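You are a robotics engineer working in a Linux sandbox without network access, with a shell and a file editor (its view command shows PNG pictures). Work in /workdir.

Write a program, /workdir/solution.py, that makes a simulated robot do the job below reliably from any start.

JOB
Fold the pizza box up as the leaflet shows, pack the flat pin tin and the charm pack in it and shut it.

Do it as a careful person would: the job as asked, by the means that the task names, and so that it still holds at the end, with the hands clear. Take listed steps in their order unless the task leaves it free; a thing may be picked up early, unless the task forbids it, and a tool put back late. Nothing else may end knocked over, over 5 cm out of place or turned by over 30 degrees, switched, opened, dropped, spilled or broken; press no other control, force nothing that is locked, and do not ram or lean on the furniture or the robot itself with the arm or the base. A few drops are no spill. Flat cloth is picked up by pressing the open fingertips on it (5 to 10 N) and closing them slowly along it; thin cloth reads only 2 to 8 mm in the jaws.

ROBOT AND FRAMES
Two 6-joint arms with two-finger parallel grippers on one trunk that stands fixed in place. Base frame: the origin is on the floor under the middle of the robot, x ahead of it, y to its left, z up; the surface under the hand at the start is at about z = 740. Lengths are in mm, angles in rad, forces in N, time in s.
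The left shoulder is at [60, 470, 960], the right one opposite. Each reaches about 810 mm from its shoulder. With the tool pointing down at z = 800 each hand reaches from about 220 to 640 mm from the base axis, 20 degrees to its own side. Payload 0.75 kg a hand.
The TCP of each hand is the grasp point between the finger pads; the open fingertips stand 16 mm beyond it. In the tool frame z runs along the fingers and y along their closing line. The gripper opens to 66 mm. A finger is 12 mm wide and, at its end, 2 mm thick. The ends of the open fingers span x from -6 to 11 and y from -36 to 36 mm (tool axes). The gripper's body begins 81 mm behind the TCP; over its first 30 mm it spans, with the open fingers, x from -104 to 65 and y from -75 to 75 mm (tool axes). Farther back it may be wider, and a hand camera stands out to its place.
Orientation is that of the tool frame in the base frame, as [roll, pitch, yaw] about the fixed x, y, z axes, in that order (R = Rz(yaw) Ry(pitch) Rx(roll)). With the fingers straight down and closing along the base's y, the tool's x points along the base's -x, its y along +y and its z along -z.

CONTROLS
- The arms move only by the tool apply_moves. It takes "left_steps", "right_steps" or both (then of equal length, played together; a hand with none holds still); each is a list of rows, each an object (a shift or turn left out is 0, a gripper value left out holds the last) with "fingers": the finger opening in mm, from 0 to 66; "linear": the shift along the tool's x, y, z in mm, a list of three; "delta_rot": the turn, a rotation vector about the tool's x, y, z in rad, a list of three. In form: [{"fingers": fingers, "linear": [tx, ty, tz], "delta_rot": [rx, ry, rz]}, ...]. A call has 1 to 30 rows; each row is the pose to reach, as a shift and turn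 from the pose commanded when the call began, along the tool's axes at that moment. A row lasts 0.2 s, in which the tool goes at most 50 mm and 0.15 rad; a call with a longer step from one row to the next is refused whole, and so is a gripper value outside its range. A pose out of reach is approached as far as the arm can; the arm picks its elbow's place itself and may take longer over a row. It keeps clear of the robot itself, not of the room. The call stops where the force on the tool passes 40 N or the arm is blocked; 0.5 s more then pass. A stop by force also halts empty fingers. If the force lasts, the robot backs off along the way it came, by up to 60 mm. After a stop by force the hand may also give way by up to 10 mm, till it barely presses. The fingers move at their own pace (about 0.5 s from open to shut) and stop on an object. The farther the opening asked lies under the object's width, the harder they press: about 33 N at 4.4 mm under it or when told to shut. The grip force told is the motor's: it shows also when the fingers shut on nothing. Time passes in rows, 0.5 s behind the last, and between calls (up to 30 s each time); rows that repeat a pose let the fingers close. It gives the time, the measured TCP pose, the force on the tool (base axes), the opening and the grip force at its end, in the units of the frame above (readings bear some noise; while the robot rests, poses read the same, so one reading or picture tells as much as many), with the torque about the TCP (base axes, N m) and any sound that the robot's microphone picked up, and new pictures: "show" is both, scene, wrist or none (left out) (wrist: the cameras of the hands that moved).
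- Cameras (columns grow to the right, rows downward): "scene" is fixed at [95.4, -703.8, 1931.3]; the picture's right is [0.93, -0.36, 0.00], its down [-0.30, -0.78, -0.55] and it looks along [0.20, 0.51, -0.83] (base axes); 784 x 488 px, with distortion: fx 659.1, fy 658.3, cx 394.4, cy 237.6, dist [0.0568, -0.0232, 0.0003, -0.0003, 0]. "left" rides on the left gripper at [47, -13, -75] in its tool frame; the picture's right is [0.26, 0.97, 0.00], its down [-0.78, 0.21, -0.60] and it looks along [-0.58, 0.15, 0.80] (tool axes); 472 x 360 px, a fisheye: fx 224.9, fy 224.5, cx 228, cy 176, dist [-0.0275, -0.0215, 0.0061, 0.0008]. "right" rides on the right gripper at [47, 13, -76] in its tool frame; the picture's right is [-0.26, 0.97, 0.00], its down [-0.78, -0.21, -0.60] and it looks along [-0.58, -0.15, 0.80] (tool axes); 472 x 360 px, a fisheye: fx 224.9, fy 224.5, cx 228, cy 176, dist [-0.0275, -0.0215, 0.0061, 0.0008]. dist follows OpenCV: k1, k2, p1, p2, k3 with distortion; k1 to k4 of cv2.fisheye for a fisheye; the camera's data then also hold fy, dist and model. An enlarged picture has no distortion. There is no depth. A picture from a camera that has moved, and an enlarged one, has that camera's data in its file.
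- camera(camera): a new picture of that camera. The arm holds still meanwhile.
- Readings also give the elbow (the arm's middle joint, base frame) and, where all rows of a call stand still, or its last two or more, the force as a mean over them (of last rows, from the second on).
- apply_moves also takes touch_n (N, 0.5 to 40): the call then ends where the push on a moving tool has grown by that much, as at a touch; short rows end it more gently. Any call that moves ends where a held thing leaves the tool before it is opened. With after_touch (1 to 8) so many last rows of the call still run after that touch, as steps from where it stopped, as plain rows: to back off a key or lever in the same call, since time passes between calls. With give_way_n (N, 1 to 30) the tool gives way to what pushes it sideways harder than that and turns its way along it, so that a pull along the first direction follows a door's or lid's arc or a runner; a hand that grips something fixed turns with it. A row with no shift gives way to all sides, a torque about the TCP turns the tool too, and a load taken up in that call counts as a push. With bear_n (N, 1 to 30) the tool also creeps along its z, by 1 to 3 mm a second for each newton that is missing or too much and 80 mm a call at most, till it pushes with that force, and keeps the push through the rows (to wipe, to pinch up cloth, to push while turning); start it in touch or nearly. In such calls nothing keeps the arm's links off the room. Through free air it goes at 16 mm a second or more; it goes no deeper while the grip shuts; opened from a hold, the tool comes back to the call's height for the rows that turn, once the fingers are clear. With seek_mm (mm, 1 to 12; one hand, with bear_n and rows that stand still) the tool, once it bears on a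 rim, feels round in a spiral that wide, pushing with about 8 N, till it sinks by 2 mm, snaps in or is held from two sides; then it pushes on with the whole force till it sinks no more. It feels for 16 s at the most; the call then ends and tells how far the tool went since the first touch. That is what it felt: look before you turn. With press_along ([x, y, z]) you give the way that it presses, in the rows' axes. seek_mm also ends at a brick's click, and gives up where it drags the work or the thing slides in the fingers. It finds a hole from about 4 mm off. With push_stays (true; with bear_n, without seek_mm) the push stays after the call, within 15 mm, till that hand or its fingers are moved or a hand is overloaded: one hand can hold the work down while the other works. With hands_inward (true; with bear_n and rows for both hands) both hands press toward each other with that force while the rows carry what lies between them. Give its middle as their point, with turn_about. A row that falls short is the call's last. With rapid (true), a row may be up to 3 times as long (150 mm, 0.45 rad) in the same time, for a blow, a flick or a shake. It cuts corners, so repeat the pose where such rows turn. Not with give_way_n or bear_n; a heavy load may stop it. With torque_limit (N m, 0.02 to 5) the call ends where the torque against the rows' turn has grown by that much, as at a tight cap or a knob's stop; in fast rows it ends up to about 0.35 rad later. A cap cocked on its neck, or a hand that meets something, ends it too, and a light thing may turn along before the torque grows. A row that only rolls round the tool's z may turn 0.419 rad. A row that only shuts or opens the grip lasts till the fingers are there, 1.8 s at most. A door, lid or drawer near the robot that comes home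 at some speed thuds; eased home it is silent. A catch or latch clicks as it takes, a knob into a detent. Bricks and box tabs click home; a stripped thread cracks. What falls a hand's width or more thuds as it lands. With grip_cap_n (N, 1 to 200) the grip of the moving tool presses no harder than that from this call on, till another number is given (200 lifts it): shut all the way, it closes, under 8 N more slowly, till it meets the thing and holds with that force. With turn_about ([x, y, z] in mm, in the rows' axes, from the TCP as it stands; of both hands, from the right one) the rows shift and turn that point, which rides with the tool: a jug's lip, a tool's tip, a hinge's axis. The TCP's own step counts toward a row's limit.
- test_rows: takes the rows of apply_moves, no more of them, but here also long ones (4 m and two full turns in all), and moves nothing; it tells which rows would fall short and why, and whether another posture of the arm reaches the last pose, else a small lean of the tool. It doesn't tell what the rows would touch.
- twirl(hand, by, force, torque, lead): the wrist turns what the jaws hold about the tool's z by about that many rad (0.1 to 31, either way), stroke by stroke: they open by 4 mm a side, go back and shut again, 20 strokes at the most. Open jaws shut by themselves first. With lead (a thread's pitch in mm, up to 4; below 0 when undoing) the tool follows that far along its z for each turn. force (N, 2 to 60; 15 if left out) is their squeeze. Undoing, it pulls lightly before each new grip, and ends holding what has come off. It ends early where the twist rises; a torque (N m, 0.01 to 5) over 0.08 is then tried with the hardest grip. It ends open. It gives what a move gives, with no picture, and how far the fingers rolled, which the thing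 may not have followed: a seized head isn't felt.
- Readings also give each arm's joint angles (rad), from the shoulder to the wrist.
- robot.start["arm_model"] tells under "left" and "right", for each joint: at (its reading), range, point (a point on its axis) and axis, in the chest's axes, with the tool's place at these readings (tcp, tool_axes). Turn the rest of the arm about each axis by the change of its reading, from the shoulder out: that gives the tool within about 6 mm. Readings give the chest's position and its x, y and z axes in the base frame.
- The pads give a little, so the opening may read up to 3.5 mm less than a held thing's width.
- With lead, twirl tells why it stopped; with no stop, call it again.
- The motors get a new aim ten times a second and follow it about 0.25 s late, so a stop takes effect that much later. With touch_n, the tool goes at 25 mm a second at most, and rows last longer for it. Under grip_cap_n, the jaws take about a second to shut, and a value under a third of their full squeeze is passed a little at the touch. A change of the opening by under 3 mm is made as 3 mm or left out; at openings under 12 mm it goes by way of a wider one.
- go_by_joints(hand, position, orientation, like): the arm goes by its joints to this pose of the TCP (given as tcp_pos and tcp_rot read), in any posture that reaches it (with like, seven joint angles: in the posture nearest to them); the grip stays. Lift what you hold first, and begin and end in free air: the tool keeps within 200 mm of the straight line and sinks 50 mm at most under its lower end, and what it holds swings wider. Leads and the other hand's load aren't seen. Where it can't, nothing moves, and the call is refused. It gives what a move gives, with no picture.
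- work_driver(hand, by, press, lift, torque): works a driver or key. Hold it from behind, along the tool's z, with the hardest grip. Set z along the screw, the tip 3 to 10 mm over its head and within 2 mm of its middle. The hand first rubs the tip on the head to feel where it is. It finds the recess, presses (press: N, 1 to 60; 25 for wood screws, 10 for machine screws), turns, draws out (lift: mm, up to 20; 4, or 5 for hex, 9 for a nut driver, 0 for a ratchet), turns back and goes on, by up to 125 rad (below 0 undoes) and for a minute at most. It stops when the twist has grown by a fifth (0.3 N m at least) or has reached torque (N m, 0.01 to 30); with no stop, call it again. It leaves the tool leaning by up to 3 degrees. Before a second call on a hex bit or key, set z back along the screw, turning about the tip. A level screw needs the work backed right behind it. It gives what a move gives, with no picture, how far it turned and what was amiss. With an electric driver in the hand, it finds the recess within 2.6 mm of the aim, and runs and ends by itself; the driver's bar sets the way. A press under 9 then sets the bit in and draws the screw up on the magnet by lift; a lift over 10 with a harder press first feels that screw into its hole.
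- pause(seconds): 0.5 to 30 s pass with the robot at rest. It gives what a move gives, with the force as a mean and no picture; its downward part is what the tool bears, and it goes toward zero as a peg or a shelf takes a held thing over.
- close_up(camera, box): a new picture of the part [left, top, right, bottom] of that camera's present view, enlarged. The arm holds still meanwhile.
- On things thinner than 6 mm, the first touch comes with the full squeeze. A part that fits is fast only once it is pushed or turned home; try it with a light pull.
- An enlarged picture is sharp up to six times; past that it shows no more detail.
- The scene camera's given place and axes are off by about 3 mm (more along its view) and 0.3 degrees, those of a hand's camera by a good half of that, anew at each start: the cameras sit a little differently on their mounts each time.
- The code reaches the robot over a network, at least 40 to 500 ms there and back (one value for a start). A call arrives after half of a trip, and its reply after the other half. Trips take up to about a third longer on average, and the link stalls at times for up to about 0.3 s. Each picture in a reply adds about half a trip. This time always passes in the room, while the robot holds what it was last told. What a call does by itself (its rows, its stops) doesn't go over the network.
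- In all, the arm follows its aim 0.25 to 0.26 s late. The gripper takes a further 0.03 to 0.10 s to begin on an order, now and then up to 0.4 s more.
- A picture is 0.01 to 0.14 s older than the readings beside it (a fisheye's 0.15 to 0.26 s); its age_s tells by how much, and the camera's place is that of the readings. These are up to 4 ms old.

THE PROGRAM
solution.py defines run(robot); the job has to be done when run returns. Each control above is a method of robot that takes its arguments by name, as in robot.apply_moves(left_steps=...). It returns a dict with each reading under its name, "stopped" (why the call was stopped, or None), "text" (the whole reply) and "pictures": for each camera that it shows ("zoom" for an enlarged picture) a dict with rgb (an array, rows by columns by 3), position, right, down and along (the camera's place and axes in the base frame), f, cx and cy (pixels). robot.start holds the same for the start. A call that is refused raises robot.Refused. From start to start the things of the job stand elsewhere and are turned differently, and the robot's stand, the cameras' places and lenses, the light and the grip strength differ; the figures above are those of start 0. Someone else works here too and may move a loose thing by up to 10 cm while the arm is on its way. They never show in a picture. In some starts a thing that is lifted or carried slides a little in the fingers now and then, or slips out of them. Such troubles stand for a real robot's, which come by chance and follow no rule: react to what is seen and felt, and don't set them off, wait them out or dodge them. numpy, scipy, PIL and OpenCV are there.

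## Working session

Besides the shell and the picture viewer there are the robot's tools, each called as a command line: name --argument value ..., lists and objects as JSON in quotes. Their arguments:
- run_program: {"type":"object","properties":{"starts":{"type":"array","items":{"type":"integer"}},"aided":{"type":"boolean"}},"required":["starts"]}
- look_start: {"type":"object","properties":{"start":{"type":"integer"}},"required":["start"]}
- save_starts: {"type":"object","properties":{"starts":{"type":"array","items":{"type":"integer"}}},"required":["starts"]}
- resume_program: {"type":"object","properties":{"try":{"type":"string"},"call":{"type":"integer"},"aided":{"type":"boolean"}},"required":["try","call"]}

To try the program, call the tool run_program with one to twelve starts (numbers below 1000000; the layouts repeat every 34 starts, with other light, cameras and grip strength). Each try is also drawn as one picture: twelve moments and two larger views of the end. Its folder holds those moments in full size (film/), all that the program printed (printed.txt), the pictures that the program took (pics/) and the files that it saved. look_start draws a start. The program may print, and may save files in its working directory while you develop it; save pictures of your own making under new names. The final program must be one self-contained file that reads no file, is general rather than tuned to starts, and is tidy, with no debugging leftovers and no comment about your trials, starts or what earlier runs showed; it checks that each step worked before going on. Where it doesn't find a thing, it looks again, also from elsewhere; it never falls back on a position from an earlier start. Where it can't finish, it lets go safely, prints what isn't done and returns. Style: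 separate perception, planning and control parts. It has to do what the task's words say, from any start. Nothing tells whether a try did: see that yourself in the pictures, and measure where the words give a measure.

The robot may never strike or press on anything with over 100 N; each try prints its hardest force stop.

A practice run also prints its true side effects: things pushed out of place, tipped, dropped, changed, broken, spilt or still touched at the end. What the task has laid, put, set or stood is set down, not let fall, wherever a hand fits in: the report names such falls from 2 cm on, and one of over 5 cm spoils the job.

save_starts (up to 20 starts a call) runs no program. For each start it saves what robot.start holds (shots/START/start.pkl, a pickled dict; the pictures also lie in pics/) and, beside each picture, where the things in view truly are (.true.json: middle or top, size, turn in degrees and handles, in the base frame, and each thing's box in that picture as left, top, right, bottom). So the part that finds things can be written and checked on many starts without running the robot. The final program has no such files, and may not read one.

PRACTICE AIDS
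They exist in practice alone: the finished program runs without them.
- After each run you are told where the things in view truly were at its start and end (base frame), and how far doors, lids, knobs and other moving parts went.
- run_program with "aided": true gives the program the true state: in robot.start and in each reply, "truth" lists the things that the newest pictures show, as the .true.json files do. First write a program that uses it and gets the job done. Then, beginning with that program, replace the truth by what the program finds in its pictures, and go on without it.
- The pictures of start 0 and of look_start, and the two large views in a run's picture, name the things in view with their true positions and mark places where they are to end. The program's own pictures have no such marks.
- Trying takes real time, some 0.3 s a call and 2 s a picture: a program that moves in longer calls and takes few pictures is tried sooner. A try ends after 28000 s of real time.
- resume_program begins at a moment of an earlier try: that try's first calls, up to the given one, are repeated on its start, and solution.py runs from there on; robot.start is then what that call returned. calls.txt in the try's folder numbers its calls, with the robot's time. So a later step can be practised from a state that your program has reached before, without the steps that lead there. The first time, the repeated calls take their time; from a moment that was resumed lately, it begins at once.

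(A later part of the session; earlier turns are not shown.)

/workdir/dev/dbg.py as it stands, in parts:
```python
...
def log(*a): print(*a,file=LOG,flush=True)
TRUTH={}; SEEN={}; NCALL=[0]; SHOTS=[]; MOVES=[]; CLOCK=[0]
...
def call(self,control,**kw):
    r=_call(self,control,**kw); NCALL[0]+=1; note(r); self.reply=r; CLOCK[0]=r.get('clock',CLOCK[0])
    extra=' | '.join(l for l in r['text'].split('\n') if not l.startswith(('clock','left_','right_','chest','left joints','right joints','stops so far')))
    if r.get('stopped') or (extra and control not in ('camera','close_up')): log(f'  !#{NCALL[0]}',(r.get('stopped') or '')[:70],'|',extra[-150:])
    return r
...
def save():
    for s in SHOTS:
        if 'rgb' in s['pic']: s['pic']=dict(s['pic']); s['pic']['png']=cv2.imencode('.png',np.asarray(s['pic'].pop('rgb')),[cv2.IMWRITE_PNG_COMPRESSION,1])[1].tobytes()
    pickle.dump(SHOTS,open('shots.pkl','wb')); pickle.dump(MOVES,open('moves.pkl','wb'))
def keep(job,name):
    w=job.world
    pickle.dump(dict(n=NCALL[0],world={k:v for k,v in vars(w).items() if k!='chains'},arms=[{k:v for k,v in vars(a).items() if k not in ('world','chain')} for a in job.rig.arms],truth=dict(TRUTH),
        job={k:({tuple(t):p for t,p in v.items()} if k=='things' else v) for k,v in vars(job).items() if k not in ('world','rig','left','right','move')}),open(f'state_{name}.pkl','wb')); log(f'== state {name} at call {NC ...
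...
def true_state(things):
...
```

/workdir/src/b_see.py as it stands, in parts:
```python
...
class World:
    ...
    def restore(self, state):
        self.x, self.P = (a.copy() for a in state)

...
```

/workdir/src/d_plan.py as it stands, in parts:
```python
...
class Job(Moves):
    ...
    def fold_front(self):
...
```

```bash
cd /workdir && cat dev/aid.py dev/dbg.py mk.sh mx.sh lg.sh sm.sh dev/ed.py mont.py; ls runs/087_start2 runs/087_start2/film; ./lg.sh 087_start2 | tail -60
```

```text
def caller(): return next(f.function for f in inspect.stack(0)[2:] if f.function not in ('approach','review','look','picture','release'))
def tell_err(w,things,head):
    try: pose,ang=true_state(things)
    except Exception: log(head); return None,None
    F=w.folds(); d={k:v for k,v in ang.items() if abs(v-SEEN.get(k,0))>2.5}; SEEN.update(d)
    log(head,f'T {pose[:2].round()} {deg(pose[2]):.1f} E {(w.x[40:43]-pose-getattr(w,'gauge',0))*(1,1,57.3)}',' '.join(f'{k}={v:.0f}({F[k]-v:+.0f})' for k,v in ang.items() if k in d or (abs(F[k]-v)>4.5 and tname(k) in things)))
    if 'calibrate' in head and len(SHOTS)>5: w.gauge=w.x[40:43]-pose
    return pose,ang
_picture=Moves.picture
def picture(self,arm):
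    things={}
    if 'truth' in self.rig.robot.start: things.update({x['name'].replace('pizza box ',''):x for x in self.rig.call('camera',camera='scene')['truth']})
    v=_picture(self,arm); things.update({x['name'].replace('pizza box ',''):x for x in self.rig.reply.get('truth') or []}); w=self.world
    SHOTS.append(dict(n=NCALL[0],tag=caller(),hand=arm.name,pic=v.data,q=arm.q,x=w.x.copy(),P=w.P.copy(),fast=set(w.fast),opening=arm.opening,truth=things,qs={b.name:b.q for b in self.rig.arms})); return v
Moves.picture=picture
_follow=World.follow_box
BAD=[0]
def follow(self,name,q,view,**kw):
    t=time.process_time(); fit=_follow(self,name,q,view,**kw); s=SHOTS[-1]; s['kw']=kw; d=list(kw.get('doubted',()))
    s['pose'],s['angles']=tell_err(self,s['truth'],f"  #{NCALL[0]} S{len(SHOTS)-1} {s['tag']} {name[0]} n{len(fit.hits)} q{fit.share():.2f}"+(f' h{fit.share(d[0]):.2f}' if len(d)==1 else '')+('' if fit.as_expected else ' ALT'))
    F=self.folds()
    if not s['truth'] and d: log('     ',self.x[40:43]*(1,1,57.3),' '.join(f'{k}={v:.0f}' for k,v in F.items() if k in d or k in kw.get('expected',())))
    if s['angles']:
        BAD[0]=BAD[0]+1 if any(abs(F[k]-v)>22 and tname(k) in s['truth'] for k,v in s['angles'].items()) else 0
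        assert BAD[0]<6,'lost'
    return fit
World.follow_box=follow
_find_things=find_things
def find_things(view,pose):
    r=_find_things(view,pose); T=SHOTS[-1]['truth']
    log(f'  #{NCALL[0]} S{len(SHOTS)-1} things',[round(float(d[0]),2) for d in find_things.debug],[(t.name,p.round().tolist())+(((p-T[t.name]['centre'])[:2].round(1).tolist(),round((deg(np.arctan2(R[1,0],R[0,0]))-T[t.name]['yaw']+45)%90-45)) if t.name in T else ()) for t,(p,R) in r.items()]); return r
_print=print
def print(*a,**k):
    if not k: log('PRINT',*a); PRINTS.append(a); assert len(PRINTS)!=7,'troubles'
    _print(*(a if k else [str(a[0])[:110]]),**k)
PRINTS=[]
def finish(self): self.let_go(); self.rig.call('pause',seconds=10); self.look(self.left); log({k:round(v) for k,v in self.world.folds().items()})
Job.finish=finish
STAGES='calibrate survey fold_sides fold_ears fold_front fold_lid_rim fold_back pack_things shut finish'.split()
def run(robot):
    job=restore(robot,Job) if 'STATE' in globals() else Job(robot)
    if 'STATE' not in globals(): job.rig.reply=robot.start
    try:
        for name in STAGES[STAGES.index(FIRST):STAGES.index(LAST)+1]:
            log('=====',name); getattr(job,name)(); keep(job,name)
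    except Exception: log(traceback.format_exc()); _print(traceback.format_exc()[-70:]); save()


# ---- development helpers
import pickle, time, traceback, inspect
from collections import namedtuple
np.set_printoptions(precision=1, suppress=True, linewidth=170)
LOG=open('log.txt','w')
def log(*a): print(*a,file=LOG,flush=True)
TRUTH={}; SEEN={}; NCALL=[0]; SHOTS=[]; MOVES=[]; CLOCK=[0]
def note(r):
    for x in r.get('truth') or []: TRUTH[x['name'].replace('pizza box ','')]=x
_call=Rig.call
def call(self,control,**kw):
    r=_call(self,control,**kw); NCALL[0]+=1; note(r); self.reply=r; CLOCK[0]=r.get('clock',CLOCK[0])
    extra=' | '.join(l for l in r['text'].split('\n') if not l.startswith(('clock','left_','right_','chest','left joints','right joints','stops so far')))
    if r.get('stopped') or (extra and control not in ('camera','close_up')): log(f'  !#{NCALL[0]}',(r.get('stopped') or '')[:70],'|',extra[-150:])
    return r
Rig.call=call
_play=Rig.play
def play(self,plans,**kw):
    tag=next((f.function for f in inspect.stack(0)[1:] if f.function not in ('move','play')),'')
    try: _play(self,plans,**kw)
    finally:
        for a in plans:
            F=vec(*self.reply.get(a.name+'_wrist_force',[0,0,0]))
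            MOVES.append(dict(n=NCALL[0],tag=tag,hand=a.name,q=a.q,goal=a.goal,way=a.way,trim=a.trim,cmd=a.chain.inverse(*a.command,a.q),push=a.push,F=F,point=a.point))
            log(f"#{NCALL[0]} {a.name[0]} {tag} {a.aim()[0].round()} err {a.miss()} F {F.round()} o {a.opening}")
Rig.play=play
def save():
    for s in SHOTS:
        if 'rgb' in s['pic']: s['pic']=dict(s['pic']); s['pic']['png']=cv2.imencode('.png',np.asarray(s['pic'].pop('rgb')),[cv2.IMWRITE_PNG_COMPRESSION,1])[1].tobytes()
    pickle.dump(SHOTS,open('shots.pkl','wb')); pickle.dump(MOVES,open('moves.pkl','wb'))
def keep(job,name):
    w=job.world
    pickle.dump(dict(n=NCALL[0],world={k:v for k,v in vars(w).items() if k!='chains'},arms=[{k:v for k,v in vars(a).items() if k not in ('world','chain')} for a in job.rig.arms],truth=dict(TRUTH),
        job={k:({tuple(t):p for t,p in v.items()} if k=='things' else v) for k,v in vars(job).items() if k not in ('world','rig','left','right','move')}),open(f'state_{name}.pkl','wb')); log(f'== state {name} at call {NCALL[0]} clock {CLOCK[0]}'); save()
def restore(robot,cls):
    import base64,zlib
    d=pickle.loads(zlib.decompress(base64.b64decode(STATE))); w=World(); vars(w).update(d['world']); rig=Rig.__new__(Rig); rig.robot,rig.world,rig.reply,rig.clicks=robot,w,robot.start,0
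    rig.arms=[]
    for s in d['arms']:
        a=Arm.__new__(Arm); a.lost=False; vars(a).update(s); a.world=w; a.chain=w.chains[a.name]; rig.arms.append(a)
    job=cls.__new__(cls); vars(job).update(d['job']); job.world,job.rig,job.move=w,rig,rig.move; job.left,job.right=rig.arms; NCALL[0]=d['n']; TRUTH.update(d['truth']); return job
def tname(n):
    s={'+':'left ','-':'right '}.get(n[-1],''); n=n.rstrip('+-')
    return s+{'wing':'lid wing','flap':'lid flap','base':'pizza box'}.get(n,n)
def true_state(things):
    ang={n:TRUTH[tname(n)]['now'] if tname(n) in TRUTH else 0. for n in BOX.parent}
    poses=BOX.poses(ang); A=[];C=[]
    for n in BOX.names:
        if tname(n) in things:
            ol=BOX.outline[n]; c=np.r_[(ol.min(0)+ol.max(0))/2,1.5]; A.append((poses[n][0]@c+poses[n][1])[:2]); C.append(things[tname(n)]['centre'][:2])
    A=np.array(A); C=np.array(C,float); a=A-A.mean(0); c=C-C.mean(0)
    yaw=np.arctan2((a[:,0]*c[:,1]-a[:,1]*c[:,0]).sum(),(a*c).sum())
    return np.r_[C.mean(0)-rot_z(yaw)[:2,:2]@A.mean(0),yaw],ang
def tell(pose,ang):
    d={k:v for k,v in ang.items() if abs(v-SEEN.get(k,0))>1.5}; SEEN.update(d)
    log(f'  #{NCALL[0]} T {pose[:2]} {deg(pose[2]):.1f}',' '.join(f'{k}={v}' for k,v in d.items()))
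#!/bin/sh
# mk.sh FIRST LAST [RUN STATE]
cd /workdir; S=""; if [ -n "$3" ]; then python3 st.py $3 $4; S=dev/state.py; fi
cat src/a_geom.py src/b_see.py src/c_ctl.py src/d_plan.py dev/dbg.py $S dev/aid.py > solution.py; echo "FIRST,LAST='$1','$2'" >> solution.py; python3 -m py_compile solution.py
#!/bin/sh
# mx.sh RUN STATE FILE
cd /workdir; python3 st.py $1 $2; cat src/a_geom.py src/b_see.py src/c_ctl.py src/d_plan.py dev/dbg.py dev/state.py dev/aid.py $3 > solution.py; python3 -m py_compile solution.py
#!/bin/sh
# lg.sh RUN [all]
d=$(ls -d /workdir/runs/$1* | head -1)
if [ -n "$2" ]; then cut -c1-170 $d/log.txt; else grep -v -E '^#[0-9]+ [lr] (go|hold|park)' $d/log.txt | grep -v -E 'T \[[^]]*\] [-0-9.]+ $' | cut -c1-170; fi
#!/bin/sh
# sm.sh RUN : notable lines
for d in /workdir/runs/$1*; do echo "## $(basename $d)"; python3 - $d/log.txt <<'PY'
import sys,re
for l in open(sys.argv[1]):
    l=l.rstrip(); m=re.search(r' q([\d.]+)(?: h([\d.]+))?',l); e=re.search(r'E \[([^]]*)\]',l)
    if m:
        E=[abs(float(x)) for x in e[1].split()] if e else [0,0,0]
        big=[x for x in re.findall(r'[a-z][a-z ]+[+-]?=-?\d+\([+-]\d+\)',l) if abs(int(x[x.index('(')+1:-1]))>5]
        if float(m[1])<.55 or (m[2] and float(m[2])<.53) or max(E[:2])>3.5 or E[2]>1.2 or 'ALT' in l or (big and m[2]): print((l[:e.end()] if e else l),*big)
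    elif l.startswith(('PRINT','{','<run','Assert')) or re.match(r'\w+Error',l): print(l[:230 if l[0]=='{' else 150])
    elif l.startswith('== state'): last=l
print(last)
PY
done
import re
def sub(f,a,b,n=1):
    s=open(f).read(); assert s.count(a)>=1,(f,a); open(f,'w').write(s.replace(a,b) if n==0 else s.replace(a,b,n))
def cut(f,a,b,new):
    s=open(f).read(); i=s.index(a); j=s.index(b,i) if b else len(s); open(f,'w').write(s[:i]+new+s[j:])
A,B,C,D=('/workdir/src/'+n for n in('a_geom.py','b_see.py','c_ctl.py','d_plan.py'))
import sys,glob
from PIL import Image,ImageDraw
run=sorted(glob.glob('runs/'+sys.argv[1]+'*'))[0]; pat=sys.argv[2] if len(sys.argv)>2 else '*'
fs=sorted(f for p in pat.split(',') for f in glob.glob(f'{run}/pics/{p}.png'))
cols=int(sys.argv[3]) if len(sys.argv)>3 else 4; w=int(sys.argv[4]) if len(sys.argv)>4 else 472; h=int(w*.7)
W=Image.new('RGB',(w*cols,h*((len(fs)+cols-1)//cols)))
for i,f in enumerate(fs):
    im=Image.open(f).convert('RGB'); s=min(w/im.width,h/im.height); im=im.resize((int(im.width*s),int(im.height*s)),Image.LANCZOS); ImageDraw.Draw(im).text((3,3),f.split('/')[-1][:-4],fill=(255,0,0)); W.paste(im,(w*(i%cols),h*(i//cols)))
W.save('m0.png')
runs/087_start2:
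calls.txt
film
film.png
log.txt
moves.pkl
pics
printed.txt
shots.pkl
solution.py
state_calibrate.pkl
state_fold_ears.pkl
state_fold_sides.pkl
state_survey.pkl

runs/087_start2/film:
00_0s.png
01_28s.png
02_60s.png
03_98s.png
04_138s.png
05_203s.png
06_258s.png
07_284s.png
08_315s.png
09_342s.png
10_391s.png
11_411s.png
#168 l sweep [92. 60. 39.] err [-2.  -3.2  1.7] F [ 22. -15.  -8.] o 66.1
#169 l sweep [111.  60. 103.] err [ 1.2 -1.2  5. ] F [ 1. -0. -6.] o 66.1
  #172 S38 sweep l n351 q0.69 h0.87 T [ 397. -105.] -1.8 E [0.1 0.4 0.3] side+=84(+1)
  #175 S39 roll_over l n192 q0.67 T [ 397. -105.] -1.9 E [-0.8 -1.   0.3] 
#177 l roll_over [-10.  93.  93.] err [1.7 0.6 0.1] F [-7. 11.  3.] o 8.4
#178 l roll_over [-10.  78.  50.] err [-0.6 -5.3  8.7] F [-1.  0. 20.] o 27.0
  !#179 stopped in row 13 (left hand): the force on the tool passed its limit  |  row 13 (left hand): the force on the tool passed its limit at 40 N (the readings are fro
#179 l roll_over [-6. 68. 59.] err [0. 0. 0.] F [ 3. -7.  5.] o 30.4
PRINT Trying again to fold the front wall and latch it: stopped in row 13 (left hand): the force on the tool passed its limit at 40 N (the readings are from after the sto
#180 l let_go [-6. 68. 59.] err [ 0.7  0.3 -0.8] F [-0.  1.  7.] o 38.4
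#183 r let_go [  0. -66.   3.] err [0.9 1.5 0.5] F [-2. -2.  5.] o 27.7
  #187 S40 recover l n353 q0.63 ALT T [ 399. -107.] -2.3 E [0.1 3.1 0.2] side-=76(-0) side+=75(+3) front ear-=86(-53) front wall=55(-13) wall top=34(-9) inner wall=1(+39)
  #189 S41 recover r n535 q0.74 ALT T [ 399. -107.] -2.3 E [0.6 0.8 0.2] front ear-=86(+6) front wall=55(-16) wall top=34(-7) inner wall=1(+40) wing-=1(+101)
  #192 S42 hold r n194 q0.70 T [ 399. -107.] -2.3 E [-0.   0.9  0.3] front ear-=86(+6) front wall=55(-17) wall top=34(-7) inner wall=1(+40)
  #196 S43 sweep l n402 q0.59 T [ 399. -107.] -2.3 E [-1.   1.   0.2] front wall=55(-17) wall top=34(-8) inner wall=1(+39) wing-=1(+101)
#197 l sweep [-92.  60.  39.] err [ 1.7  0.6 -0.7] F [-16.  19.   3.] o 66.1
#198 l sweep [-111.   60.  103.] err [ 0.7 -0.7  2.2] F [ 1.  0. -7.] o 66.1
  #201 S44 sweep l n431 q0.62 h0.76 T [ 399. -106.] -2.5 E [-0.3  0.8  0.3] side-=86(+1) front wall=55(-15) wall top=34(-8) inner wall=1(+39)
  #204 S45 sweep l n245 q0.82 T [ 399. -106.] -2.5 E [-0.6  0.8 -0. ] front wall=55(-15) wall top=34(-8) inner wall=1(+39)
Traceback (most recent call last):
  File "solution.py", line 1658, in run
    log('=====',name); getattr(job,name)(); keep(job,name)
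                       ~~~~~~~~~~~~~~~~~^^
  File "solution.py", line 1490, in fold_front
    self.attempt('fold the front wall and latch it', lambda: latched() and self.rig.clicks >= 2,
    ~~~~~~~~~~~~^^^^^^^^^^^^^^^^^^^^^^^^^^^^^^^^^^^^^^^^^^^^^^^^^^^^^^^^^^^^^^^^^^^^^^^^^^^^^^^^
  File "solution.py", line 1352, in attempt
    action()
    ~~~~~~^^
  File "solution.py", line 1491, in <lambda>
    lambda: self.press_wall(next(places)) if latched() else roll(), 6)
                                                            ~~~~^^
  File "solution.py", line 1481, in roll
    self.attempt('stand the side walls upright', lambda: self.fold(name) > 79, lambda: set_side(name), 2)
    ~~~~~~~~~~~~^^^^^^^^^^^^^^^^^^^^^^^^^^^^^^^^^^^^^^^^^^^^^^^^^^^^^^^^^^^^^^^^^^^^^^^^^^^^^^^^^^^^^^^^^
  File "solution.py", line 1352, in attempt
    action()
    ~~~~~~^^
  File "solution.py", line 1481, in <lambda>
    self.attempt('stand the side walls upright', lambda: self.fold(name) > 79, lambda: set_side(name), 2)
                                                                                       ~~~~~~~~^^^^^^
  File "solution.py", line 1467, in set_side
    self.sweep(self.left, Crease(name, 60), 91, 0)
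    ~~~~~~~~~~^^^^^^^^^^^^^^^^^^^^^^^^^^^^^^^^^^^^
  File "solution.py", line 1112, in sweep
    self.approach(arm, best()[0][0])
    ~~~~~~~~~~~~~^^^^^^^^^^^^^^^^^^^
  File "solution.py", line 1006, in approach
    if 0 < self.look(arm).share() < Fit.CHANCE and not other.push.any():
           ~~~~~~~~~^^^^^
  File "solution.py", line 944, in look
    return self.world.follow_box(arm.name, arm.q, self.picture(arm), **doubts)
           ~~~~~~~~~~~~~~~~~~~~~^^^^^^^^^^^^^^^^^^^^^^^^^^^^^^^^^^^^^^^^^^^^^^
  File "solution.py", line 1638, in follow
    assert BAD[0]<6,'lost'
           ^^^^^^^^
AssertionError: lost
```

```bash
cd /workdir && for d in runs/07[0-9]* runs/08[0-9]*; do if grep -q "l roll_over" $d/log.txt 2>/dev/null; then echo "## $d"; grep -B3 -A4 "l roll_over" $d/log.txt | cut -c1-190 | head -24; fi; done | head -150
```

```text
## runs/073_start22
  #157 T [ 410.6 -103.5] -1.8 front wall=13.4
#158 l go [-10. 215.  69.] err [-0.4  0.6 -0.2] F [ 2. -3.  5.] o 0.0
  #160 T [ 410.6 -103.4] -1.8 
#162 l roll_over [-10.  92.  88.] err [ 1.9 -0.2  1. ] F [-9. 12.  3.] o 10.8
  !#163 stopped in row 20 (left hand): the held thing left the tool; the comma | stopped in row 20 (left hand): the held thing left the tool; the commanded pose is now the measured one
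#163 l roll_over [-10.  88.  20.] err [ 2.2 -5.1  8.2] F [ 6. -8.  2.] o 34.4
#165 l recover [-8. 83. 28.] err [-0.4  0.4 -0.2] F [-8. 10.  4.] o 43.0
#166 l go [-20. 270. 150.] err [0.1 0.3 0.9] F [ 11. -10.  -2.] o 66.0
#168 r recover [  1. -67.   3.] err [-0.8 -0.1  0.1] F [-2. -1.  3.] o 27.3
#169 r go [ -20. -270.  150.] err [0.8 0.5 1. ] F [12.  2. -2.] o 66.0
--
#176 r hold [ -0. -66.   3.] err [-0.1  3.1 -0.2] F [-9. -4. 26.] o 19.9
#177 l go [-10. 135. 133.] err [-0.4 -0.2 -2.4] F [1. 0. 4.] o 0.0
  #179 T [ 410.8 -105.1] -1.7 
#180 l roll_over [-10.  62.  60.] err [ -4.1 -14.6  22.6] F [  8. -19.  10.] o 44.1
#181 l roll_over [-10.  88.  20.] err [ -2.5 -16.4  31. ] F [-14.  16.  19.] o 9.8
#182 l latch [-13.  72.  49.] err [ 0.2  0.8 -0.7] F [-13.  22.   4.] o 0.0
#183 r go [-116.  -30.  103.] err [1.7 1.9 0.9] F [-3. -9.  4.] o 0.0
#184 r latch [-76.  90.  53.] err [ 1.4  1.5 -0.1] F [ -6. -16.  27.] o 0.0
#185 r latch [-76.  90.  53.] err [1.9 1.7 0. ] F [ -6. -10.  32.] o 0.0
## runs/075_start22
  #166 T [ 411.1 -103.9] -2.0 front wall=10.9 wall top=9.1
#167 l go [-10. 214.  71.] err [0.6 0.8 0.1] F [ 2. -2.  5.] o 0.0
  #169 T [ 411.1 -103.9] -1.9 
#171 l roll_over [-10.  87.  86.] err [1.2 0.5 2.4] F [-9. 13.  2.] o 18.1
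#173 l roll_over [-10.  88.  20.] err [ 1.4 -2.7  6.3] F [-11.  19.   6.] o 16.8
#174 l latch [-9. 85. 24.] err [-0.1  0.1  2. ] F [-9. 17.  7.] o 17.1
#175 r go [-116.  -30.  103.] err [1.8 1.5 1.7] F [ -3. -10.   4.] o 0.0
#176 r latch [-76.  90.  53.] err [1.1 4.1 0.3] F [ -2. -14.  25.] o 0.0
#177 r latch [-76.  90.  53.] err [1.3 4.2 0.2] F [-2. -4. 28.] o 0.0
## runs/076_start22
  #153 T [ 409.7 -102.5] -1.8 side+=86.3
#154 l go [-10. 218.  64.] err [0.9 0.6 0.6] F [ 2. -2.  5.] o 0.0
  #156 T [ 409.9 -102.5] -1.8 
#158 l roll_over [-10.  92.  94.] err [1.2 1.9 0.6] F [-9. 12.  2.] o 11.8
  !#159 stopped in row 20 (left hand): the held thing left the tool; the comma | stopped in row 20 (left hand): the held thing left the tool; the commanded pose is now the measured one
#160 l roll_over [-10.  89.  29.] err [ 0.8 -1.1  2.4] F [-11.  17.   2.] o 12.2
#161 l recover [-10.  89.  29.] err [ 0.2 -2.1  2.6] F [-7. 11.  3.] o 21.0
#162 l go [-20. 270. 150.] err [ 0.6 -0.6  1.4] F [10. -9. -3.] o 66.0
#163 r recover [ -0. -68.   3.] err [5.1 1.6 0.2] F [-7. -4.  3.] o 27.9
#164 r go [ -20. -270.  150.] err [1.6 1.5 3.1] F [12.  2. -2.] o 66.0
--
#173 r hold [ -0. -66.   3.] err [ 2.3  1.9 -0. ] F [-10.  -6.  25.] o 19.8
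#174 l go [-10. 120. 128.] err [ 0.2 -0.4 -0.9] F [-1.  2.  3.] o 43.0
  #176 T [ 409.9 -102.1] -1.9 
#177 l roll_over [-10.  58.  46.] err [1.2 3.6 2.4] F [-10.  13.  11.] o 50.2
#178 l roll_over [-10.  89.  29.] err [  1.4 -10.3  17.8] F [-8. 12. 11.] o 40.4
#179 l recover [-10.  89.  29.] err [ 1.9 -8.7 17.6] F [-8.  9. 11.] o 48.4
#180 l go [-20. 270. 150.] err [ 1.4 -0.9  0.3] F [10. -9. -2.] o 66.0
#181 r recover [  0. -67.   3.] err [3.  3.2 0.5] F [-6. -2.  4.] o 27.4
#182 r go [ -20. -270.  150.] err [ 0.3  0.1 -0.1] F [12.  3. -2.] o 65.8
--
#191 r hold [ -0. -66.   3.] err [ 1.8  1.8 -0. ] F [-12.  -6.  26.] o 20.7
#192 l go [-10. 119. 127.] err [-1.3  0.1 -0.9] F [-5.  6.  2.] o 45.0
  #194 T [ 410.6 -101.2] -1.5 
## runs/077_start22
  #153 T [ 409.5 -102.3] -1.9 side+=86.3
#154 l go [-10. 218.  64.] err [ 0.6  0.6 -0.4] F [ 2. -2.  4.] o 0.0
  #156 T [ 409.5 -102.3] -1.9 
#158 l roll_over [-10.  92.  94.] err [1.8 1.5 1.3] F [-9. 12.  3.] o 13.0
  !#159 stopped in row 20 (left hand): the held thing left the tool; the comma | stopped in row 20 (left hand): the held thing left the tool; the commanded pose is now the measured one
  !#160 stopped in row 4 (left hand): the held thing left the tool; the comman | stopped in row 4 (left hand): the held thing left the tool; the commanded pose is now the measured one
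#161 l roll_over [-10.  89.  29.] err [ 1.4 -1.1  3.2] F [-11.  18.   3.] o 12.9
#162 l latch [-9. 88. 30.] err [-0.   0.1  2.1] F [-12.  18.   5.] o 13.2
#163 r go [-116. -130.  103.] err [1.6 2.  0.8] F [2. 2. 4.] o 0.0
#165 r latch [-106.   30.   93.] err [ 0.4 -0.1  2. ] F [ -2. -12.   3.] o 0.0
  #167 T [ 410.6 -102. ] -1.7 side-=89.6 side+=89.6 front ear-=89.5 front wall=88.8 wall top=77.7 inner wall=90.9
## runs/078_start22
== state preroll at call 153 clock 304.6
#154 l go [-10. 218.  64.] err [ 0.6 -0.3  0.4] F [ 2. -2.  4.] o 0.0
  #156 T [ 409.6 -102.6] -1.7 
#158 l roll_over [-10.  92.  94.] err [1.5 1.1 0. ] F [-7. 13.  4.] o 10.0
  !#159 stopped in row 30 (left hand): the held thing left the tool; the comma | stopped in row 30 (left hand): the held thing left the tool; the commanded pose is now the measured one
  !#160 stopped in row 1 (left hand): the held thing left the tool; the comman | stopped in row 1 (left hand): the held thing left the tool; the commanded pose is now the measured one
  !#161 stopped in row 6 (left hand): the held thing left the tool; the comman | stopped in row 6 (left hand): the held thing left the tool; the commanded pose is now the measured one
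#162 l roll_over [-10.  89.  17.] err [ 0.7 -5.6 10.8] F [  6. -15.  -1.] o 18.0
  #163 T [ 411.9 -103.8] -2.1 side-=90.0 side+=90.0 front ear-=89.6 front wall=89.6 wall top=96.6 inner wall=61.4
== state rolled at call 163 clock 334.7
line 1320, in roll_over
    if norm(arm.miss()) > 9 or arm.opening > 11: raise Unfinished('roll')
## runs/080_start22
  #153 T [ 408.9 -103. ] -2.0 side+=86.3
#154 l go [-10. 218.  64.] err [ 0.3 -0.3  1.2] F [ 2. -2.  5.] o 0.0
  #156 T [ 408.9 -103. ] -2.0 
#158 l roll_over [-10.  92.  94.] err [1.1 1.5 0.2] F [-8. 12.  4.] o 9.4
  !#159 stopped in row 30 (left hand): the held thing left the tool; the comma | stopped in row 30 (left hand): the held thing left the tool; the commanded pose is now the measured one
  !#160 stopped in row 2 (left hand): the held thing left the tool; the comman | stopped in row 2 (left hand): the held thing left the tool; the commanded pose is now the measured one
#161 l roll_over [-10.  72.  19.] err [ 1.7 -2.5  3.1] F [ 5. -8.  7.] o 27.1
#162 r go [ -20. -270.  150.] err [1.8 1.2 1.1] F [11.  2. -2.] o 66.0
#164 l latch [-10.  98.  17.] err [-1.6 -1.6 -2.4] F [  8. -18.  -4.] o 8.4
  !#165  | heard: click, click
#165 l latch [-10. 109.  77.] err [0.3 0.1 1.6] F [ 1. -2. -6.] o 30.0
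## runs/082_start30
  #160 T [403.2 -99.5] 1.4 side+=85.4
#161 l go [-10. 218.  64.] err [-0.7  0.8  0.5] F [ 2. -2.  3.] o 0.0
  #163 T [403.2 -99.4] 1.4 
#165 l roll_over [-10.  92.  94.] err [ 1.2 -0.8 -1.2] F [-9. 13.  5.] o 9.5
  !#166 stopped in row 30 (left hand): the held thing left the tool; the comma | stopped in row 30 (left hand): the held thing left the tool; the commanded pose is now the measured one
#167 l roll_over [-10.  72.  19.] err [ 3.8 -1.4  6.6] F [ 3. -6.  9.] o 28.1
  !#168 stopped in row 4 (left hand): the held thing left the tool; the comman | stopped in row 4 (left hand): the held thing left the tool; the commanded pose is now the measured one
#169 r go [ -20. -270.  150.] err [-2.7  0.1  1.3] F [10.  2. -2.] o 65.5
#171 l latch [-10.  98.  17.] err [-1.1 -1.7 -1.6] F [  7. -20.  -4.] o 8.2
#172 l latch [-10. 109.  77.] err [1.3 1.9 0.3] F [ 0.  0. -8.] o 30.4
--
#187 r hold [ -0. -66.   3.] err [2.3 0.4 0.2] F [-9. -5. 26.] o 19.6
#188 l go [-10. 118. 126.] err [ 0.  -1.8 -0.6] F [-7. 10.  4.] o 42.0
  #190 T [ 408.4 -102.8] -0.6 
#191 l roll_over [-10.  59.  44.] err [-0.4  2.2  2.2] F [-12.  24.  12.] o 45.7
#192 l roll_over [-10.  83.  14.] err [  1.1 -12.8  30.2] F [-4. -2. 19.] o 36.6
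#193 l recover [-10.  83.  14.] err [  2.3 -13.6  28. ] F [  5. -18.   8.] o 44.9
#194 l go [-20. 270. 150.] err [-0.6 -0.1 -0.9] F [-1. -0. -8.] o 66.0
#195 r recover [ -2. -67.   3.] err [ 4.8 -0.6  0.2] F [-3. -4.  7.] o 26.7
#196 r go [ -20. -270.  150.] err [3.6 0.4 1.2] F [11.  3. -3.] o 65.5
--
#202 r hold [ -0. -66.   3.] err [ 2.2  2.1 -0.2] F [-0. -3. 26.] o 19.7
#203 l go [-10. 127. 135.] err [-0.3 -0.5 -3.1] F [-8. 10.  3.] o 29.9
  #205 T [ 410.8 -102.4] -1.0 
## runs/082_start4
  #160 T [ 403.4 -104.3] -1.8 side+=84.9
#161 l go [-10. 218.  64.] err [-0.5  1.  -2.1] F [ 2. -1.  5.] o 0.0
  #163 T [ 403.4 -104. ] -1.6 
#165 l roll_over [-10.  92.  94.] err [2.4 0.1 0.8] F [-10.  12.   4.] o 9.5
  !#166 stopped in row 30 (left hand): the held thing left the tool; the comma | stopped in row 30 (left hand): the held thing left the tool; the commanded pose is now the measured one
#167 l roll_over [-10.  72.  19.] err [ 0.5 -2.8  0.6] F [  4. -11.   5.] o 26.6
#168 r go [ -20. -270.  150.] err [1.  1.3 1.3] F [10.  1. -3.] o 65.7
#170 l latch [-10.  98.  17.] err [ 0.6 -1.6  0.8] F [  8. -20.  -4.] o 8.2
#171 l latch [-10. 109.  77.] err [ 1.5 -0.9  4.5] F [  6. -13.  -6.] o 29.8
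#172 l go [-20. 270. 150.] err [ 1.9 -1.2  2.7] F [-0. -0. -8.] o 65.7
## runs/082_start8
  #166 T [ 395.2 -117. ] -2.7 side+=85.0
#167 l go [-65. 218.  64.] err [-1.5 -0.6 -1.6] F [ 1. -1.  4.] o 0.0
  #169 T [ 395.3 -116.8] -2.5 
#171 l roll_over [-10.  92.  94.] err [ 3.4 -0.4  1.9] F [-8. 12.  3.] o 10.4
  !#172 stopped in row 30 (left hand): the held thing left the tool; the comma | stopped in row 30 (left hand): the held thing left the tool; the commanded pose is now the measured one
  !#173 stopped in row 2 (left hand): the held thing left the tool; the comman | stopped in row 2 (left hand): the held thing left the tool; the commanded pose is now the measured one
#174 l roll_over [-10.  72.  19.] err [-0.6 -1.9 -0.6] F [ 3. -4.  1.] o 27.9
#175 r go [ -20. -270.  150.] err [-1.3 -0.2  3.2] F [10.  2. -3.] o 66.0
#177 l latch [-10.  98.  17.] err [-3.   0.9 -6.8] F [  7. -20.  -7.] o 8.3
#178 l latch [-10. 109.  77.] err [ 0.  -3.6  2.2] F [-0.  0. -7.] o 30.6
#179 l go [-20. 270. 150.] err [ 2.5 -3.3  3.5] F [-0. -1. -8.] o 65.6
--
#194 l go [-10. 117. 125.] err [ 0.3 -1.2  0.8] F [-7.  9.  3.] o 42.7
  #196 T [ 405.6 -116.3] -2.5 
  !#197 stopped in row 25 (left hand): the held thing left the tool; the comma | stopped in row 25 (left hand): the held thing left the tool; the commanded pose is now the measured one
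#198 l roll_over [-10.  59.  43.] err [1.1 1.1 3.3] F [-5.  9. 11.] o 44.9
#199 l roll_over [-10.  84.  14.] err [  2.5 -10.2  30.4] F [-2. -3. 18.] o 30.4
#200 l recover [-10.  84.  14.] err [ 3.1 -8.1 23.1] F [  3. -10.   3.] o 38.6
#201 l go [-20. 270. 150.] err [-0.8 -1.7  1.9] F [-0. -1. -8.] o 66.0
#203 r recover [ -0. -67.   3.] err [5.1 0.6 0.6] F [ 0. -1.  4.] o 27.5
```

```bash
cd /workdir && ./lg.sh 087_start2 | grep -n "fold_ears" ; ./lg.sh 087_start2 | sed -n '/===== fold_ears/,/roll_over l/p' | cut -c1-200; ./lg.sh 087_start6 | sed -n '/===== fold_ears/,/PRINT/p' | cut -c1-200; cat dev/x22.py
```

```text
56:===== fold_ears
74:== state fold_ears at call 139 clock 272.5
===== fold_ears
  #101 S22 turn_ear r n253 q0.77 T [ 399. -106.] -2.0 E [ 0.3 -0.3 -0. ] 
#103 r turn_ear [ 81. -57.  15.] err [-0.7  0.9 -1. ] F [-11.  -6.   4.] o 0.0
#104 r turn_ear [  58. -133.  102.] err [-0.5 -0.3 -1.9] F [ 1.  1. -7.] o 66.1
  #107 S23 turn_ear r n341 q0.70 h0.71 T [ 400. -106.] -2.0 E [ 0.7  0.9 -0.2] side+=75(-0) back ear+=86(+1)
  #110 S24 turn_ear r n346 q0.75 T [ 400. -106.] -1.8 E [ 0.5 -0.3 -0.1] 
#112 r turn_ear [-81. -57.  15.] err [1.  0.4 0.5] F [ 9.  4. -8.] o 0.0
#113 r turn_ear [ -58. -133.  102.] err [ 0.8 -0.5 -1.3] F [ 1.  0. -8.] o 66.1
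  #116 S25 turn_ear r n342 q0.72 h0.88 T [ 400. -106.] -2.0 E [ 2.1  0.8 -0.1] side-=72(+1) back ear-=85(+0)
  #120 S26 hold r n181 q0.82 T [ 400. -106.] -2.0 E [ 0.7  0.8 -0. ] 
  #124 S27 turn_ear l n245 q0.66 T [ 400. -106.] -1.9 E [-0.4  1.3 -0.1] 
#126 l turn_ear [81. 57. 15.] err [-1.3 -1.4  0.5] F [-12.  10.   4.] o 0.0
#127 l turn_ear [ 58. 133. 102.] err [-0.4 -1.2  2. ] F [ 10. -10.  -6.] o 65.7
  #130 S28 turn_ear l n305 q0.73 h0.81 T [ 400. -106.] -1.9 E [-1.1 -0.2  0.2] front ear+=89(-2)
  #133 S29 turn_ear l n343 q0.67 T [ 400. -106.] -1.7 E [-0.8 -0.9 -0. ] 
#135 l turn_ear [-81.  57.  15.] err [ 1.4 -0.3  1.5] F [ 11. -13.  -6.] o 0.0
#136 l turn_ear [-58. 133. 102.] err [-1.5 -0.5  1.1] F [  7. -10.  -5.] o 66.1
  #139 S30 turn_ear l n294 q0.75 h0.73 T [ 400. -106.] -1.9 E [0.2 0.2 0.2] side-=77(-0) front ear-=86(-2)
== state fold_ears at call 139 clock 272.5
===== fold_front
#140 r release [ -0. -65.  93.] err [-0.7  0.9  0.5] F [-0.  0. -7.] o 20.1
  #142 S31 lift r n194 q0.77 T [ 400. -106.] -1.9 E [ 0.2  2.4 -0. ] 
  #146 S32 hold l n241 q0.80 T [ 400. -106.] -1.9 E [-0.7  1.4 -0.1] 
  #150 S33 tip_base r n265 q0.78 T [ 400. -106.] -1.7 E [-0.9  1.4 -0.1] 
#151 r tip_base [-97. -55.  26.] err [ 1.1 -1.3 -0.4] F [ 1. -1.  1.] o 1.9
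#152 r tip_base [-97. -53.  34.] err [ 1.1 -1.4 -0.4] F [ 1. -3.  5.] o 1.9
#153 r tip_base [-97. -53. 104.] err [1.4 0.3 1.5] F [ 0.  0. -8.] o 35.7
#154 l release [ 35. 134.  93.] err [-1.1 -2.3  3.7] F [-1. -1. -6.] o 40.3
  #156 S34 lift l n280 q0.64 h0.38 T [ 397. -107.] -2.5 E [-0.3  0.2  0.1] side-=85(-7) front wall=8(+2)
  #159 S35 lift l n415 q0.62 h0.65 T [ 397. -107.] -2.5 E [1.  1.9 0.1] side-=85(-6)
  #163 S36 hold r n187 q0.64 T [ 397. -107.] -2.6 E [-1.   1.5  0.3] 
  #167 S37 sweep l n244 q0.66 T [ 398. -106.] -2.5 E [-1.5  0.9  0. ] 
#168 l sweep [92. 60. 39.] err [-2.  -3.2  1.7] F [ 22. -15.  -8.] o 66.1
#169 l sweep [111.  60. 103.] err [ 1.2 -1.2  5. ] F [ 1. -0. -6.] o 66.1
  #172 S38 sweep l n351 q0.69 h0.87 T [ 397. -105.] -1.8 E [0.1 0.4 0.3] side+=84(+1)
  #175 S39 roll_over l n192 q0.67 T [ 397. -105.] -1.9 E [-0.8 -1.   0.3] 
===== fold_ears
  #97 S21 turn_ear r n252 q0.68 T [ 401. -107.] -1.6 E [ 0.8  0.1 -0.2] 
#99 r turn_ear [ 81. -57.  15.] err [-1.   0.7 -1.2] F [-13.  -6.   6.] o 0.0
#100 r turn_ear [  58. -133.  102.] err [-0.7  0.  -0.7] F [-1.  1. -8.] o 65.9
  #103 S22 turn_ear r n333 q0.71 h0.75 T [ 401. -107.] -1.5 E [ 0.2 -0.1 -0.1] side+=73(-1) back ear+=85(+1)
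  #106 S23 turn_ear r n351 q0.63 T [ 401. -107.] -1.4 E [-1.  -0.8  0. ] 
#108 r turn_ear [-81. -57.  15.] err [1.3 0.9 0.7] F [11.  6. -6.] o 0.0
#109 r turn_ear [ -58. -133.  102.] err [ 0.2 -2.   1.4] F [-1. -1. -9.] o 65.9
  #112 S24 turn_ear r n342 q0.68 h0.71 T [ 401. -107.] -1.4 E [-0.3  0.6 -0.2] side-=69(+2) back ear-=84(+1)
  #116 S25 hold r n178 q0.81 T [ 401. -107.] -1.5 E [ 0.1  1.2 -0.1] 
  #120 S26 turn_ear l n224 q0.79 T [ 402. -106.] -1.5 E [-0.9  1.6 -0.2] 
#122 l turn_ear [81. 57. 15.] err [-3.3 -0.7 -5.5] F [-17.  14.   4.] o 0.0
#123 l turn_ear [ 58. 133. 102.] err [ 0.9 -3.6  4.7] F [ 12. -11.  -5.] o 65.9
  #126 S27 turn_ear l n273 q0.73 h0.92 T [ 402. -106.] -1.4 E [ 0.1  2.5 -0.1] side+=65(+1) front ear+=84(-1)
  #129 S28 turn_ear l n332 q0.66 T [ 402. -106.] -1.4 E [-0.2  0.8 -0. ] 
#131 l turn_ear [-81.  57.  15.] err [ 2.2 -0.1  2. ] F [ 12. -14.  -7.] o 0.0
#132 l turn_ear [-58. 133. 102.] err [ 0.6 -2.5  2. ] F [  9. -11.  -6.] o 65.9
  #135 S29 turn_ear l n289 q0.76 h0.85 T [ 402. -106.] -1.2 E [ 0.7  1.6 -0.2] side-=72(-0) front ear-=84(-1)
== state fold_ears at call 135 clock 222.4
===== fold_front
#136 r release [ -2. -67.  93.] err [-0.5  0.1  2.6] F [-2.  0. -8.] o 20.3
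  #138 S30 lift r n192 q0.85 T [ 402. -106.] -1.3 E [0.1 2.1 0. ] 
  #142 S31 hold l n247 q0.85 T [ 402. -106.] -1.4 E [-0.1  1.3 -0.1] 
  #146 S32 tip_base r n255 q0.64 T [ 402. -107.] -1.3 E [-0.6  2.2 -0.4] 
#147 r tip_base [-99. -55.  26.] err [ 3.2 -1.1 -2.7] F [4. 3. 3.] o 1.9
#148 r tip_base [-99. -54.  34.] err [ 2.2 -1.5 -2.1] F [ 1. -2.  5.] o 1.9
#149 r tip_base [-99. -54. 104.] err [ 1.9 -0.7 -0.6] F [-2. -0. -9.] o 35.8
#150 l release [ 35. 134.  93.] err [ 0.4 -0.6  2.3] F [-2.  1. -7.] o 40.0
  #152 S33 lift l n274 q0.73 h0.76 T [ 399. -108.] -2.4 E [ 0.8 -0.7 -0.2] side-=81(-8) front wall=8(+2)
  #156 S34 hold r n183 q0.68 T [ 399. -108.] -2.5 E [ 0.6  0.6 -0.1] side-=81(-6)
  #160 S35 sweep l n346 q0.57 T [ 401. -106.] -2.4 E [ 0.  -0.  -0.3] 
#161 l sweep [-92.  60.  39.] err [1.  0.6 0.6] F [-16.  20.   4.] o 65.9
#162 l sweep [-111.   60.  103.] err [ 0.9 -0.8  2.3] F [-0.  2. -7.] o 65.9
  #165 S36 sweep l n340 q0.80 h0.85 T [ 402. -106.] -2.5 E [ 0.8  1.6 -0.1] 
  #168 S37 sweep l n244 q0.82 T [ 402. -106.] -2.5 E [ 0.8  1.  -0.2] 
#169 l sweep [92. 60. 39.] err [-3.9 -1.9  2.7] F [ 8. -3. -6.] o 65.9
#170 l sweep [111.  60. 103.] err [ 0.1 -0.4  5.2] F [-2.  0. -7.] o 65.9
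  #173 S38 sweep l n338 q0.83 h0.90 T [ 400. -105.] -1.6 E [-0.4  1.9 -0. ] side+=82(-0)
  #176 S39 roll_over l n325 q0.67 T [ 400. -105.] -1.7 E [ 0.9 -1.5  0.4] 
#178 l roll_over [-10.  93.  93.] err [ 1.1  0.3 -0.1] F [-8. 12.  3.] o 7.8
#179 l roll_over [-10.  78.  50.] err [-1.9 -3.3  7.8] F [-3.  2. 18.] o 25.8
  !#180 stopped in row 18 (left hand): the force on the tool passed its limit  |  row 18 (left hand): the force on the tool passed its limit at 40 N (the readings are fro
#180 l roll_over [-5. 67. 54.] err [0. 0. 0.] F [  5. -11.   5.] o 31.2
PRINT Trying again to fold the front wall and latch it: stopped in row 18 (left hand): the force on the tool passed its limit at 40 N (the readings are from after the sto
class Exp(Aided):
    def peek(self):
        r=self.rig.call('camera',camera='left'); a=true_state(TRUTH)[1]; log('     ',[a[k] for k in ('front wall','wall top','inner wall','front ear-','front ear+','side-','side+')])
    def roll_over(self,entry):
        keep(self,'preroll'); mv=self.move
        def move(arm,*steps,**kw):
            if kw or len(steps)<15: mv(arm,*steps,**kw); self.peek(); return
            for i in range(0,len(steps),2): mv(arm,*steps[i:i+2]); self.peek()
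        self.move=move
        super().roll_over(entry); self.move=mv; keep(self,'rolled'); raise Unfinished
def run(robot):
    job=restore(robot,Exp)
    try: job.fold_front()
    except Exception: log(traceback.format_exc()[-50:]); save()
```

```bash
cd /workdir && cat st.py; cat > dev/x23.py <<'EOF'
class Exp(Job):
    def peek(self):
        r=self.rig.call('camera',camera='left'); a=true_state(TRUTH)[1]; log('     ',[a[k] for k in ('front wall','wall top','inner wall','front ear-','front ear+','side-','side+')])
    def roll_over(self,entry):
        keep(self,'preroll'); mv=self.move
        def move(arm,*steps,**kw):
            if kw or len(steps)<8: mv(arm,*steps,**kw); self.peek(); return
            for i in range(0,len(steps),2): mv(arm,*steps[i:i+2]); self.peek()
        self.move=move
        try: super().roll_over(entry)
        finally: self.move=mv
        keep(self,'rolled'); raise Unfinished
    def recover(self): raise Unfinished
def run(robot):
    job=restore(robot,Exp)
    try: job.fold_front()
    except Exception: log(traceback.format_exc()[-50:]); save()
EOF
./mx.sh 087_start2 fold_ears dev/x23.py
```

```text
import sys,glob,base64,zlib,pickle
f=sorted(glob.glob(f'/workdir/runs/{sys.argv[1]}*/state_{sys.argv[2]}.pkl'))[0]; b=open(f,'rb').read()
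open('/workdir/dev/state.py','w').write('STATE=%r\n'%base64.b64encode(zlib.compress(b)).decode()); print(f.split('/')[-2],'call',pickle.loads(b)['n'])
087_start2 call 139
```

resume_program --try "087_start2" --call 139 --aided true

```text
start 2: the program ran to its end; ended at 379 s after 65 calls; force stops 0; side effects: swap box is still touched; swap box front is still touched; swap box inner is still touched; picture: runs/088_start2/film.png
truly, at the start (base frame, mm): pizza box middle [390.0, -90.0, 741.0], turned -180.0 degrees; flat pin tin middle [387.0, 286.0, 756.0], turned 161.0 degrees; pizza box inside top [390.0, -92.0, 743.0], turned -180.0 degrees; charm pack middle [363.0, 196.0, 756.0], turned 170.0 degrees; pizza box right side middle [274.0, -90.0, 741.0], turned to 0.0 degrees (shut 90.0, open 0.0); pizza box back wall middle [390.0, -212.0, 741.0], turned to -0.0 degrees (shut 90.0, open 0.0); pizza box right back ear middle [274.0, -211.0, 741.0], turned to 0.0 degrees (shut 90.0, open 0.0); notions board middle [375.0, 241.0, 744.0], turned 165.0 degrees; pizza box front wall middle [390.0, 31.0, 741.0], turned to -0.0 degrees (shut 90.0, open 0.0); pizza box inner wall middle [390.0, 86.0, 741.0], turned to 0.0 degrees (shut 90.0, open 0.0); pizza box right front ear middle [274.0, 32.0, 741.0], turned to -0.0 degrees (shut 90.0, open 0.0); pizza box left side middle [506.0, -90.0, 741.0], turned to 0.0 degrees (shut 90.0, open 0.0); pizza box wall top middle [390.0, 59.0, 741.0], turned to -0.0 degrees (shut 90.0, open 0.0); pizza box left back ear middle [506.0, -211.0, 741.0], turned to 0.0 degrees (shut 90.0, open 0.0); pizza box left front ear middle [506.0, 32.0, 741.0], turned to -0.0 degrees (shut 90.0, open 0.0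); pizza box lid middle [390.0, -328.0, 741.0], turned to 0.0 degrees (shut 90.0, open 0.0)
truly, at the end (base frame, mm): pizza box middle [397.0, -105.0, 741.0], turned 178.0 degrees; flat pin tin middle [387.0, 286.0, 756.0], turned 161.0 degrees; pizza box inside top [397.0, -107.0, 743.0], turned 178.0 degrees; charm pack middle [363.0, 196.0, 756.0], turned 170.0 degrees; pizza box wall top middle [400.0, -22.0, 787.0], turned to 123.9 degrees (shut 90.0, open 0.0); pizza box front wall middle [401.0, -14.0, 766.0], turned to 103.0 degrees (shut 90.0, open 0.0); pizza box inner wall middle [400.0, -38.0, 765.0], turned to 7.1 degrees (shut 90.0, open 0.0); pizza box back wall middle [393.0, -226.0, 742.0], turned to 1.1 degrees (shut 90.0, open 0.0); pizza box left back ear middle [469.0, -203.0, 774.0], turned to 86.3 degrees (shut 90.0, open 0.0); pizza box right back ear middle [319.0, -198.0, 774.0], turned to 85.3 degrees (shut 90.0, open 0.0); pizza box right front ear middle [303.0, -37.0, 766.0], turned to 171.5 degrees (shut 90.0, open 0.0); pizza box left front ear middle [496.0, -44.0, 766.0], turned to 171.5 degrees (shut 90.0, open 0.0); pizza box right side middle [297.0, -101.0, 764.0], turned to 68.6 degrees (shut 90.0, open 0.0); pizza box left side middle [498.0, -109.0, 764.0], turned to 68.4 degrees (shut 90.0, open 0.0); pizza box lid middle [389.0, -342.0, 742.0], turned to -1.4 degrees (shut 90.0, open 0.0); pizza box left lid wing middle [495.0, -349.0, 742.0], turned to 1.3 degrees (shut 90.0, open 0.0)
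truly, parts that move: pizza box right side turns from 90 (shut) to 0 (open) degrees: 0 at the start, 0 to 148 on the way, 68.6 at the end; pizza box back wall turns from 90 (shut) to 0 (open) degrees: -0 at the start, -0.1 to 9.8 on the way, 1.1 at the end; pizza box right back ear turns from 90 (shut) to 0 (open) degrees: 0 at the start, -26.5 to 160 on the way, 85.3 at the end; pizza box front wall turns from 90 (shut) to 0 (open) degrees: -0 at the start, -0 to 104.9 on the way, 103 at the end; pizza box inner wall turns from 90 (shut) to 0 (open) degrees: 0 at the start, 0 to 12.8 on the way, 7.1 at the end; pizza box right front ear turns from 90 (shut) to 0 (open) degrees: -0 at the start, -26.3 to 171.5 on the way, 171.5 at the end; pizza box left side turns from 90 (shut) to 0 (open) degrees: 0 at the start, 0 to 144.6 on the way, 68.4 at the end; pizza box wall top turns from 90 (shut) to 0 (open) degrees: -0 at the start, -0 to 123.9 on the way, 123.9 at the end
```

```bash
cd /workdir && ./lg.sh 088 | sed -n '/preroll/,$p'; ls runs/088_start2/pics | grep png | tail -20 | tr '\n' ' '
```

```text
== state preroll at call 172 clock 335.4
  #175 S8 roll_over l n188 q0.64 T [ 397. -105.] -2.0 E [-0.6 -1.7  0.3] 
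#177 l roll_over [-10.  93.  93.] err [ 1.   0.9 -0.3] F [-8. 11.  3.] o 8.4
      [88.8, 7.0, 6.2, 89.4, 89.4, 84.6, 83.6]
#179 l roll_over [-10.  85.  85.] err [ 0.  -0.1 -0.1] F [3. 2. 6.] o 18.2
      [91.4, 13.7, 11.1, 102.4, 100.0, 84.3, 83.3]
#181 l roll_over [-10.  80.  75.] err [-0.4 -3.2  3.9] F [3. 0. 9.] o 23.6
      [91.6, 26.0, 12.7, 105.9, 103.2, 84.1, 83.2]
#183 l roll_over [-10.  79.  68.] err [-1.5 -3.6  3.4] F [3. 1. 9.] o 23.9
      [91.6, 37.5, 12.7, 105.9, 103.1, 84.1, 83.2]
#185 l roll_over [-10.  79.  63.] err [-1.8 -3.9  4.1] F [ 4.  0. 14.] o 27.4
      [92.1, 45.2, 12.0, 113.3, 108.1, 83.9, 83.0]
#187 l roll_over [-10.  80.  58.] err [-1.7 -4.8  7.3] F [ 3. -0. 21.] o 23.6
      [94.2, 45.4, 9.2, 141.0, 121.5, 83.1, 79.8]
#189 l roll_over [-10.  79.  55.] err [-1.3 -6.  11.5] F [-1.  1. 25.] o 24.7
      [95.7, 44.1, 8.4, 142.2, 124.8, 80.8, 77.0]
#191 l roll_over [-10.  78.  52.] err [-0.5 -7.7 15.5] F [-3.  0. 27.] o 25.1
      [98.4, 41.7, 7.7, 145.3, 130.8, 77.3, 73.2]
#193 l roll_over [-10.  78.  50.] err [-0.8 -9.6 17.4] F [-4.  2. 24.] o 25.1
      [100.4, 39.8, 7.1, 145.8, 138.0, 74.3, 71.8]
#195 l roll_over [-10.  74.  46.] err [ -1.4 -12.5  23.6] F [-8. 11. 25.] o 29.3
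      [104.2, 36.5, 6.2, 149.9, 149.8, 69.5, 69.5]
#197 l roll_over [-10.  71.  40.] err [ -2.2 -10.2  11.9] F [-4.  5. 12.] o 32.3
      [104.8, 67.2, 10.1, 157.7, 157.6, 68.4, 68.1]
#199 l roll_over [-10.  70.  33.] err [-2.4 -5.5  5.5] F [-4. 10.  7.] o 31.5
      [103.9, 99.9, 9.0, 168.8, 168.8, 68.6, 68.4]
#201 l roll_over [-10.  70.  26.] err [-2.4 -5.1  5.6] F [-6. 13.  7.] o 31.5
      [104.9, 113.0, 8.7, 171.5, 171.5, 68.6, 68.4]
#203 l roll_over [-10.  73.  19.] err [-2.7 -7.1  5. ] F [  2. -12.  11.] o 28.5
      [103.0, 123.8, 7.1, 171.5, 171.5, 68.6, 68.4]
== state rolled at call 204 clock 378.4
           ^^^^^^^^^^^^^^^^
<run_path>.Unfinished

197_scene.png 198_left.png 202_scene.png 203_left.png 205_scene.png 206_left.png 209_left.png 211_left.png 213_left.png 215_left.png 217_left.png 220_left.png 222_left.png 224_left.png 226_left.png 228_left.png 230_left.png 232_left.png 234_left.png 237_left.png 
```

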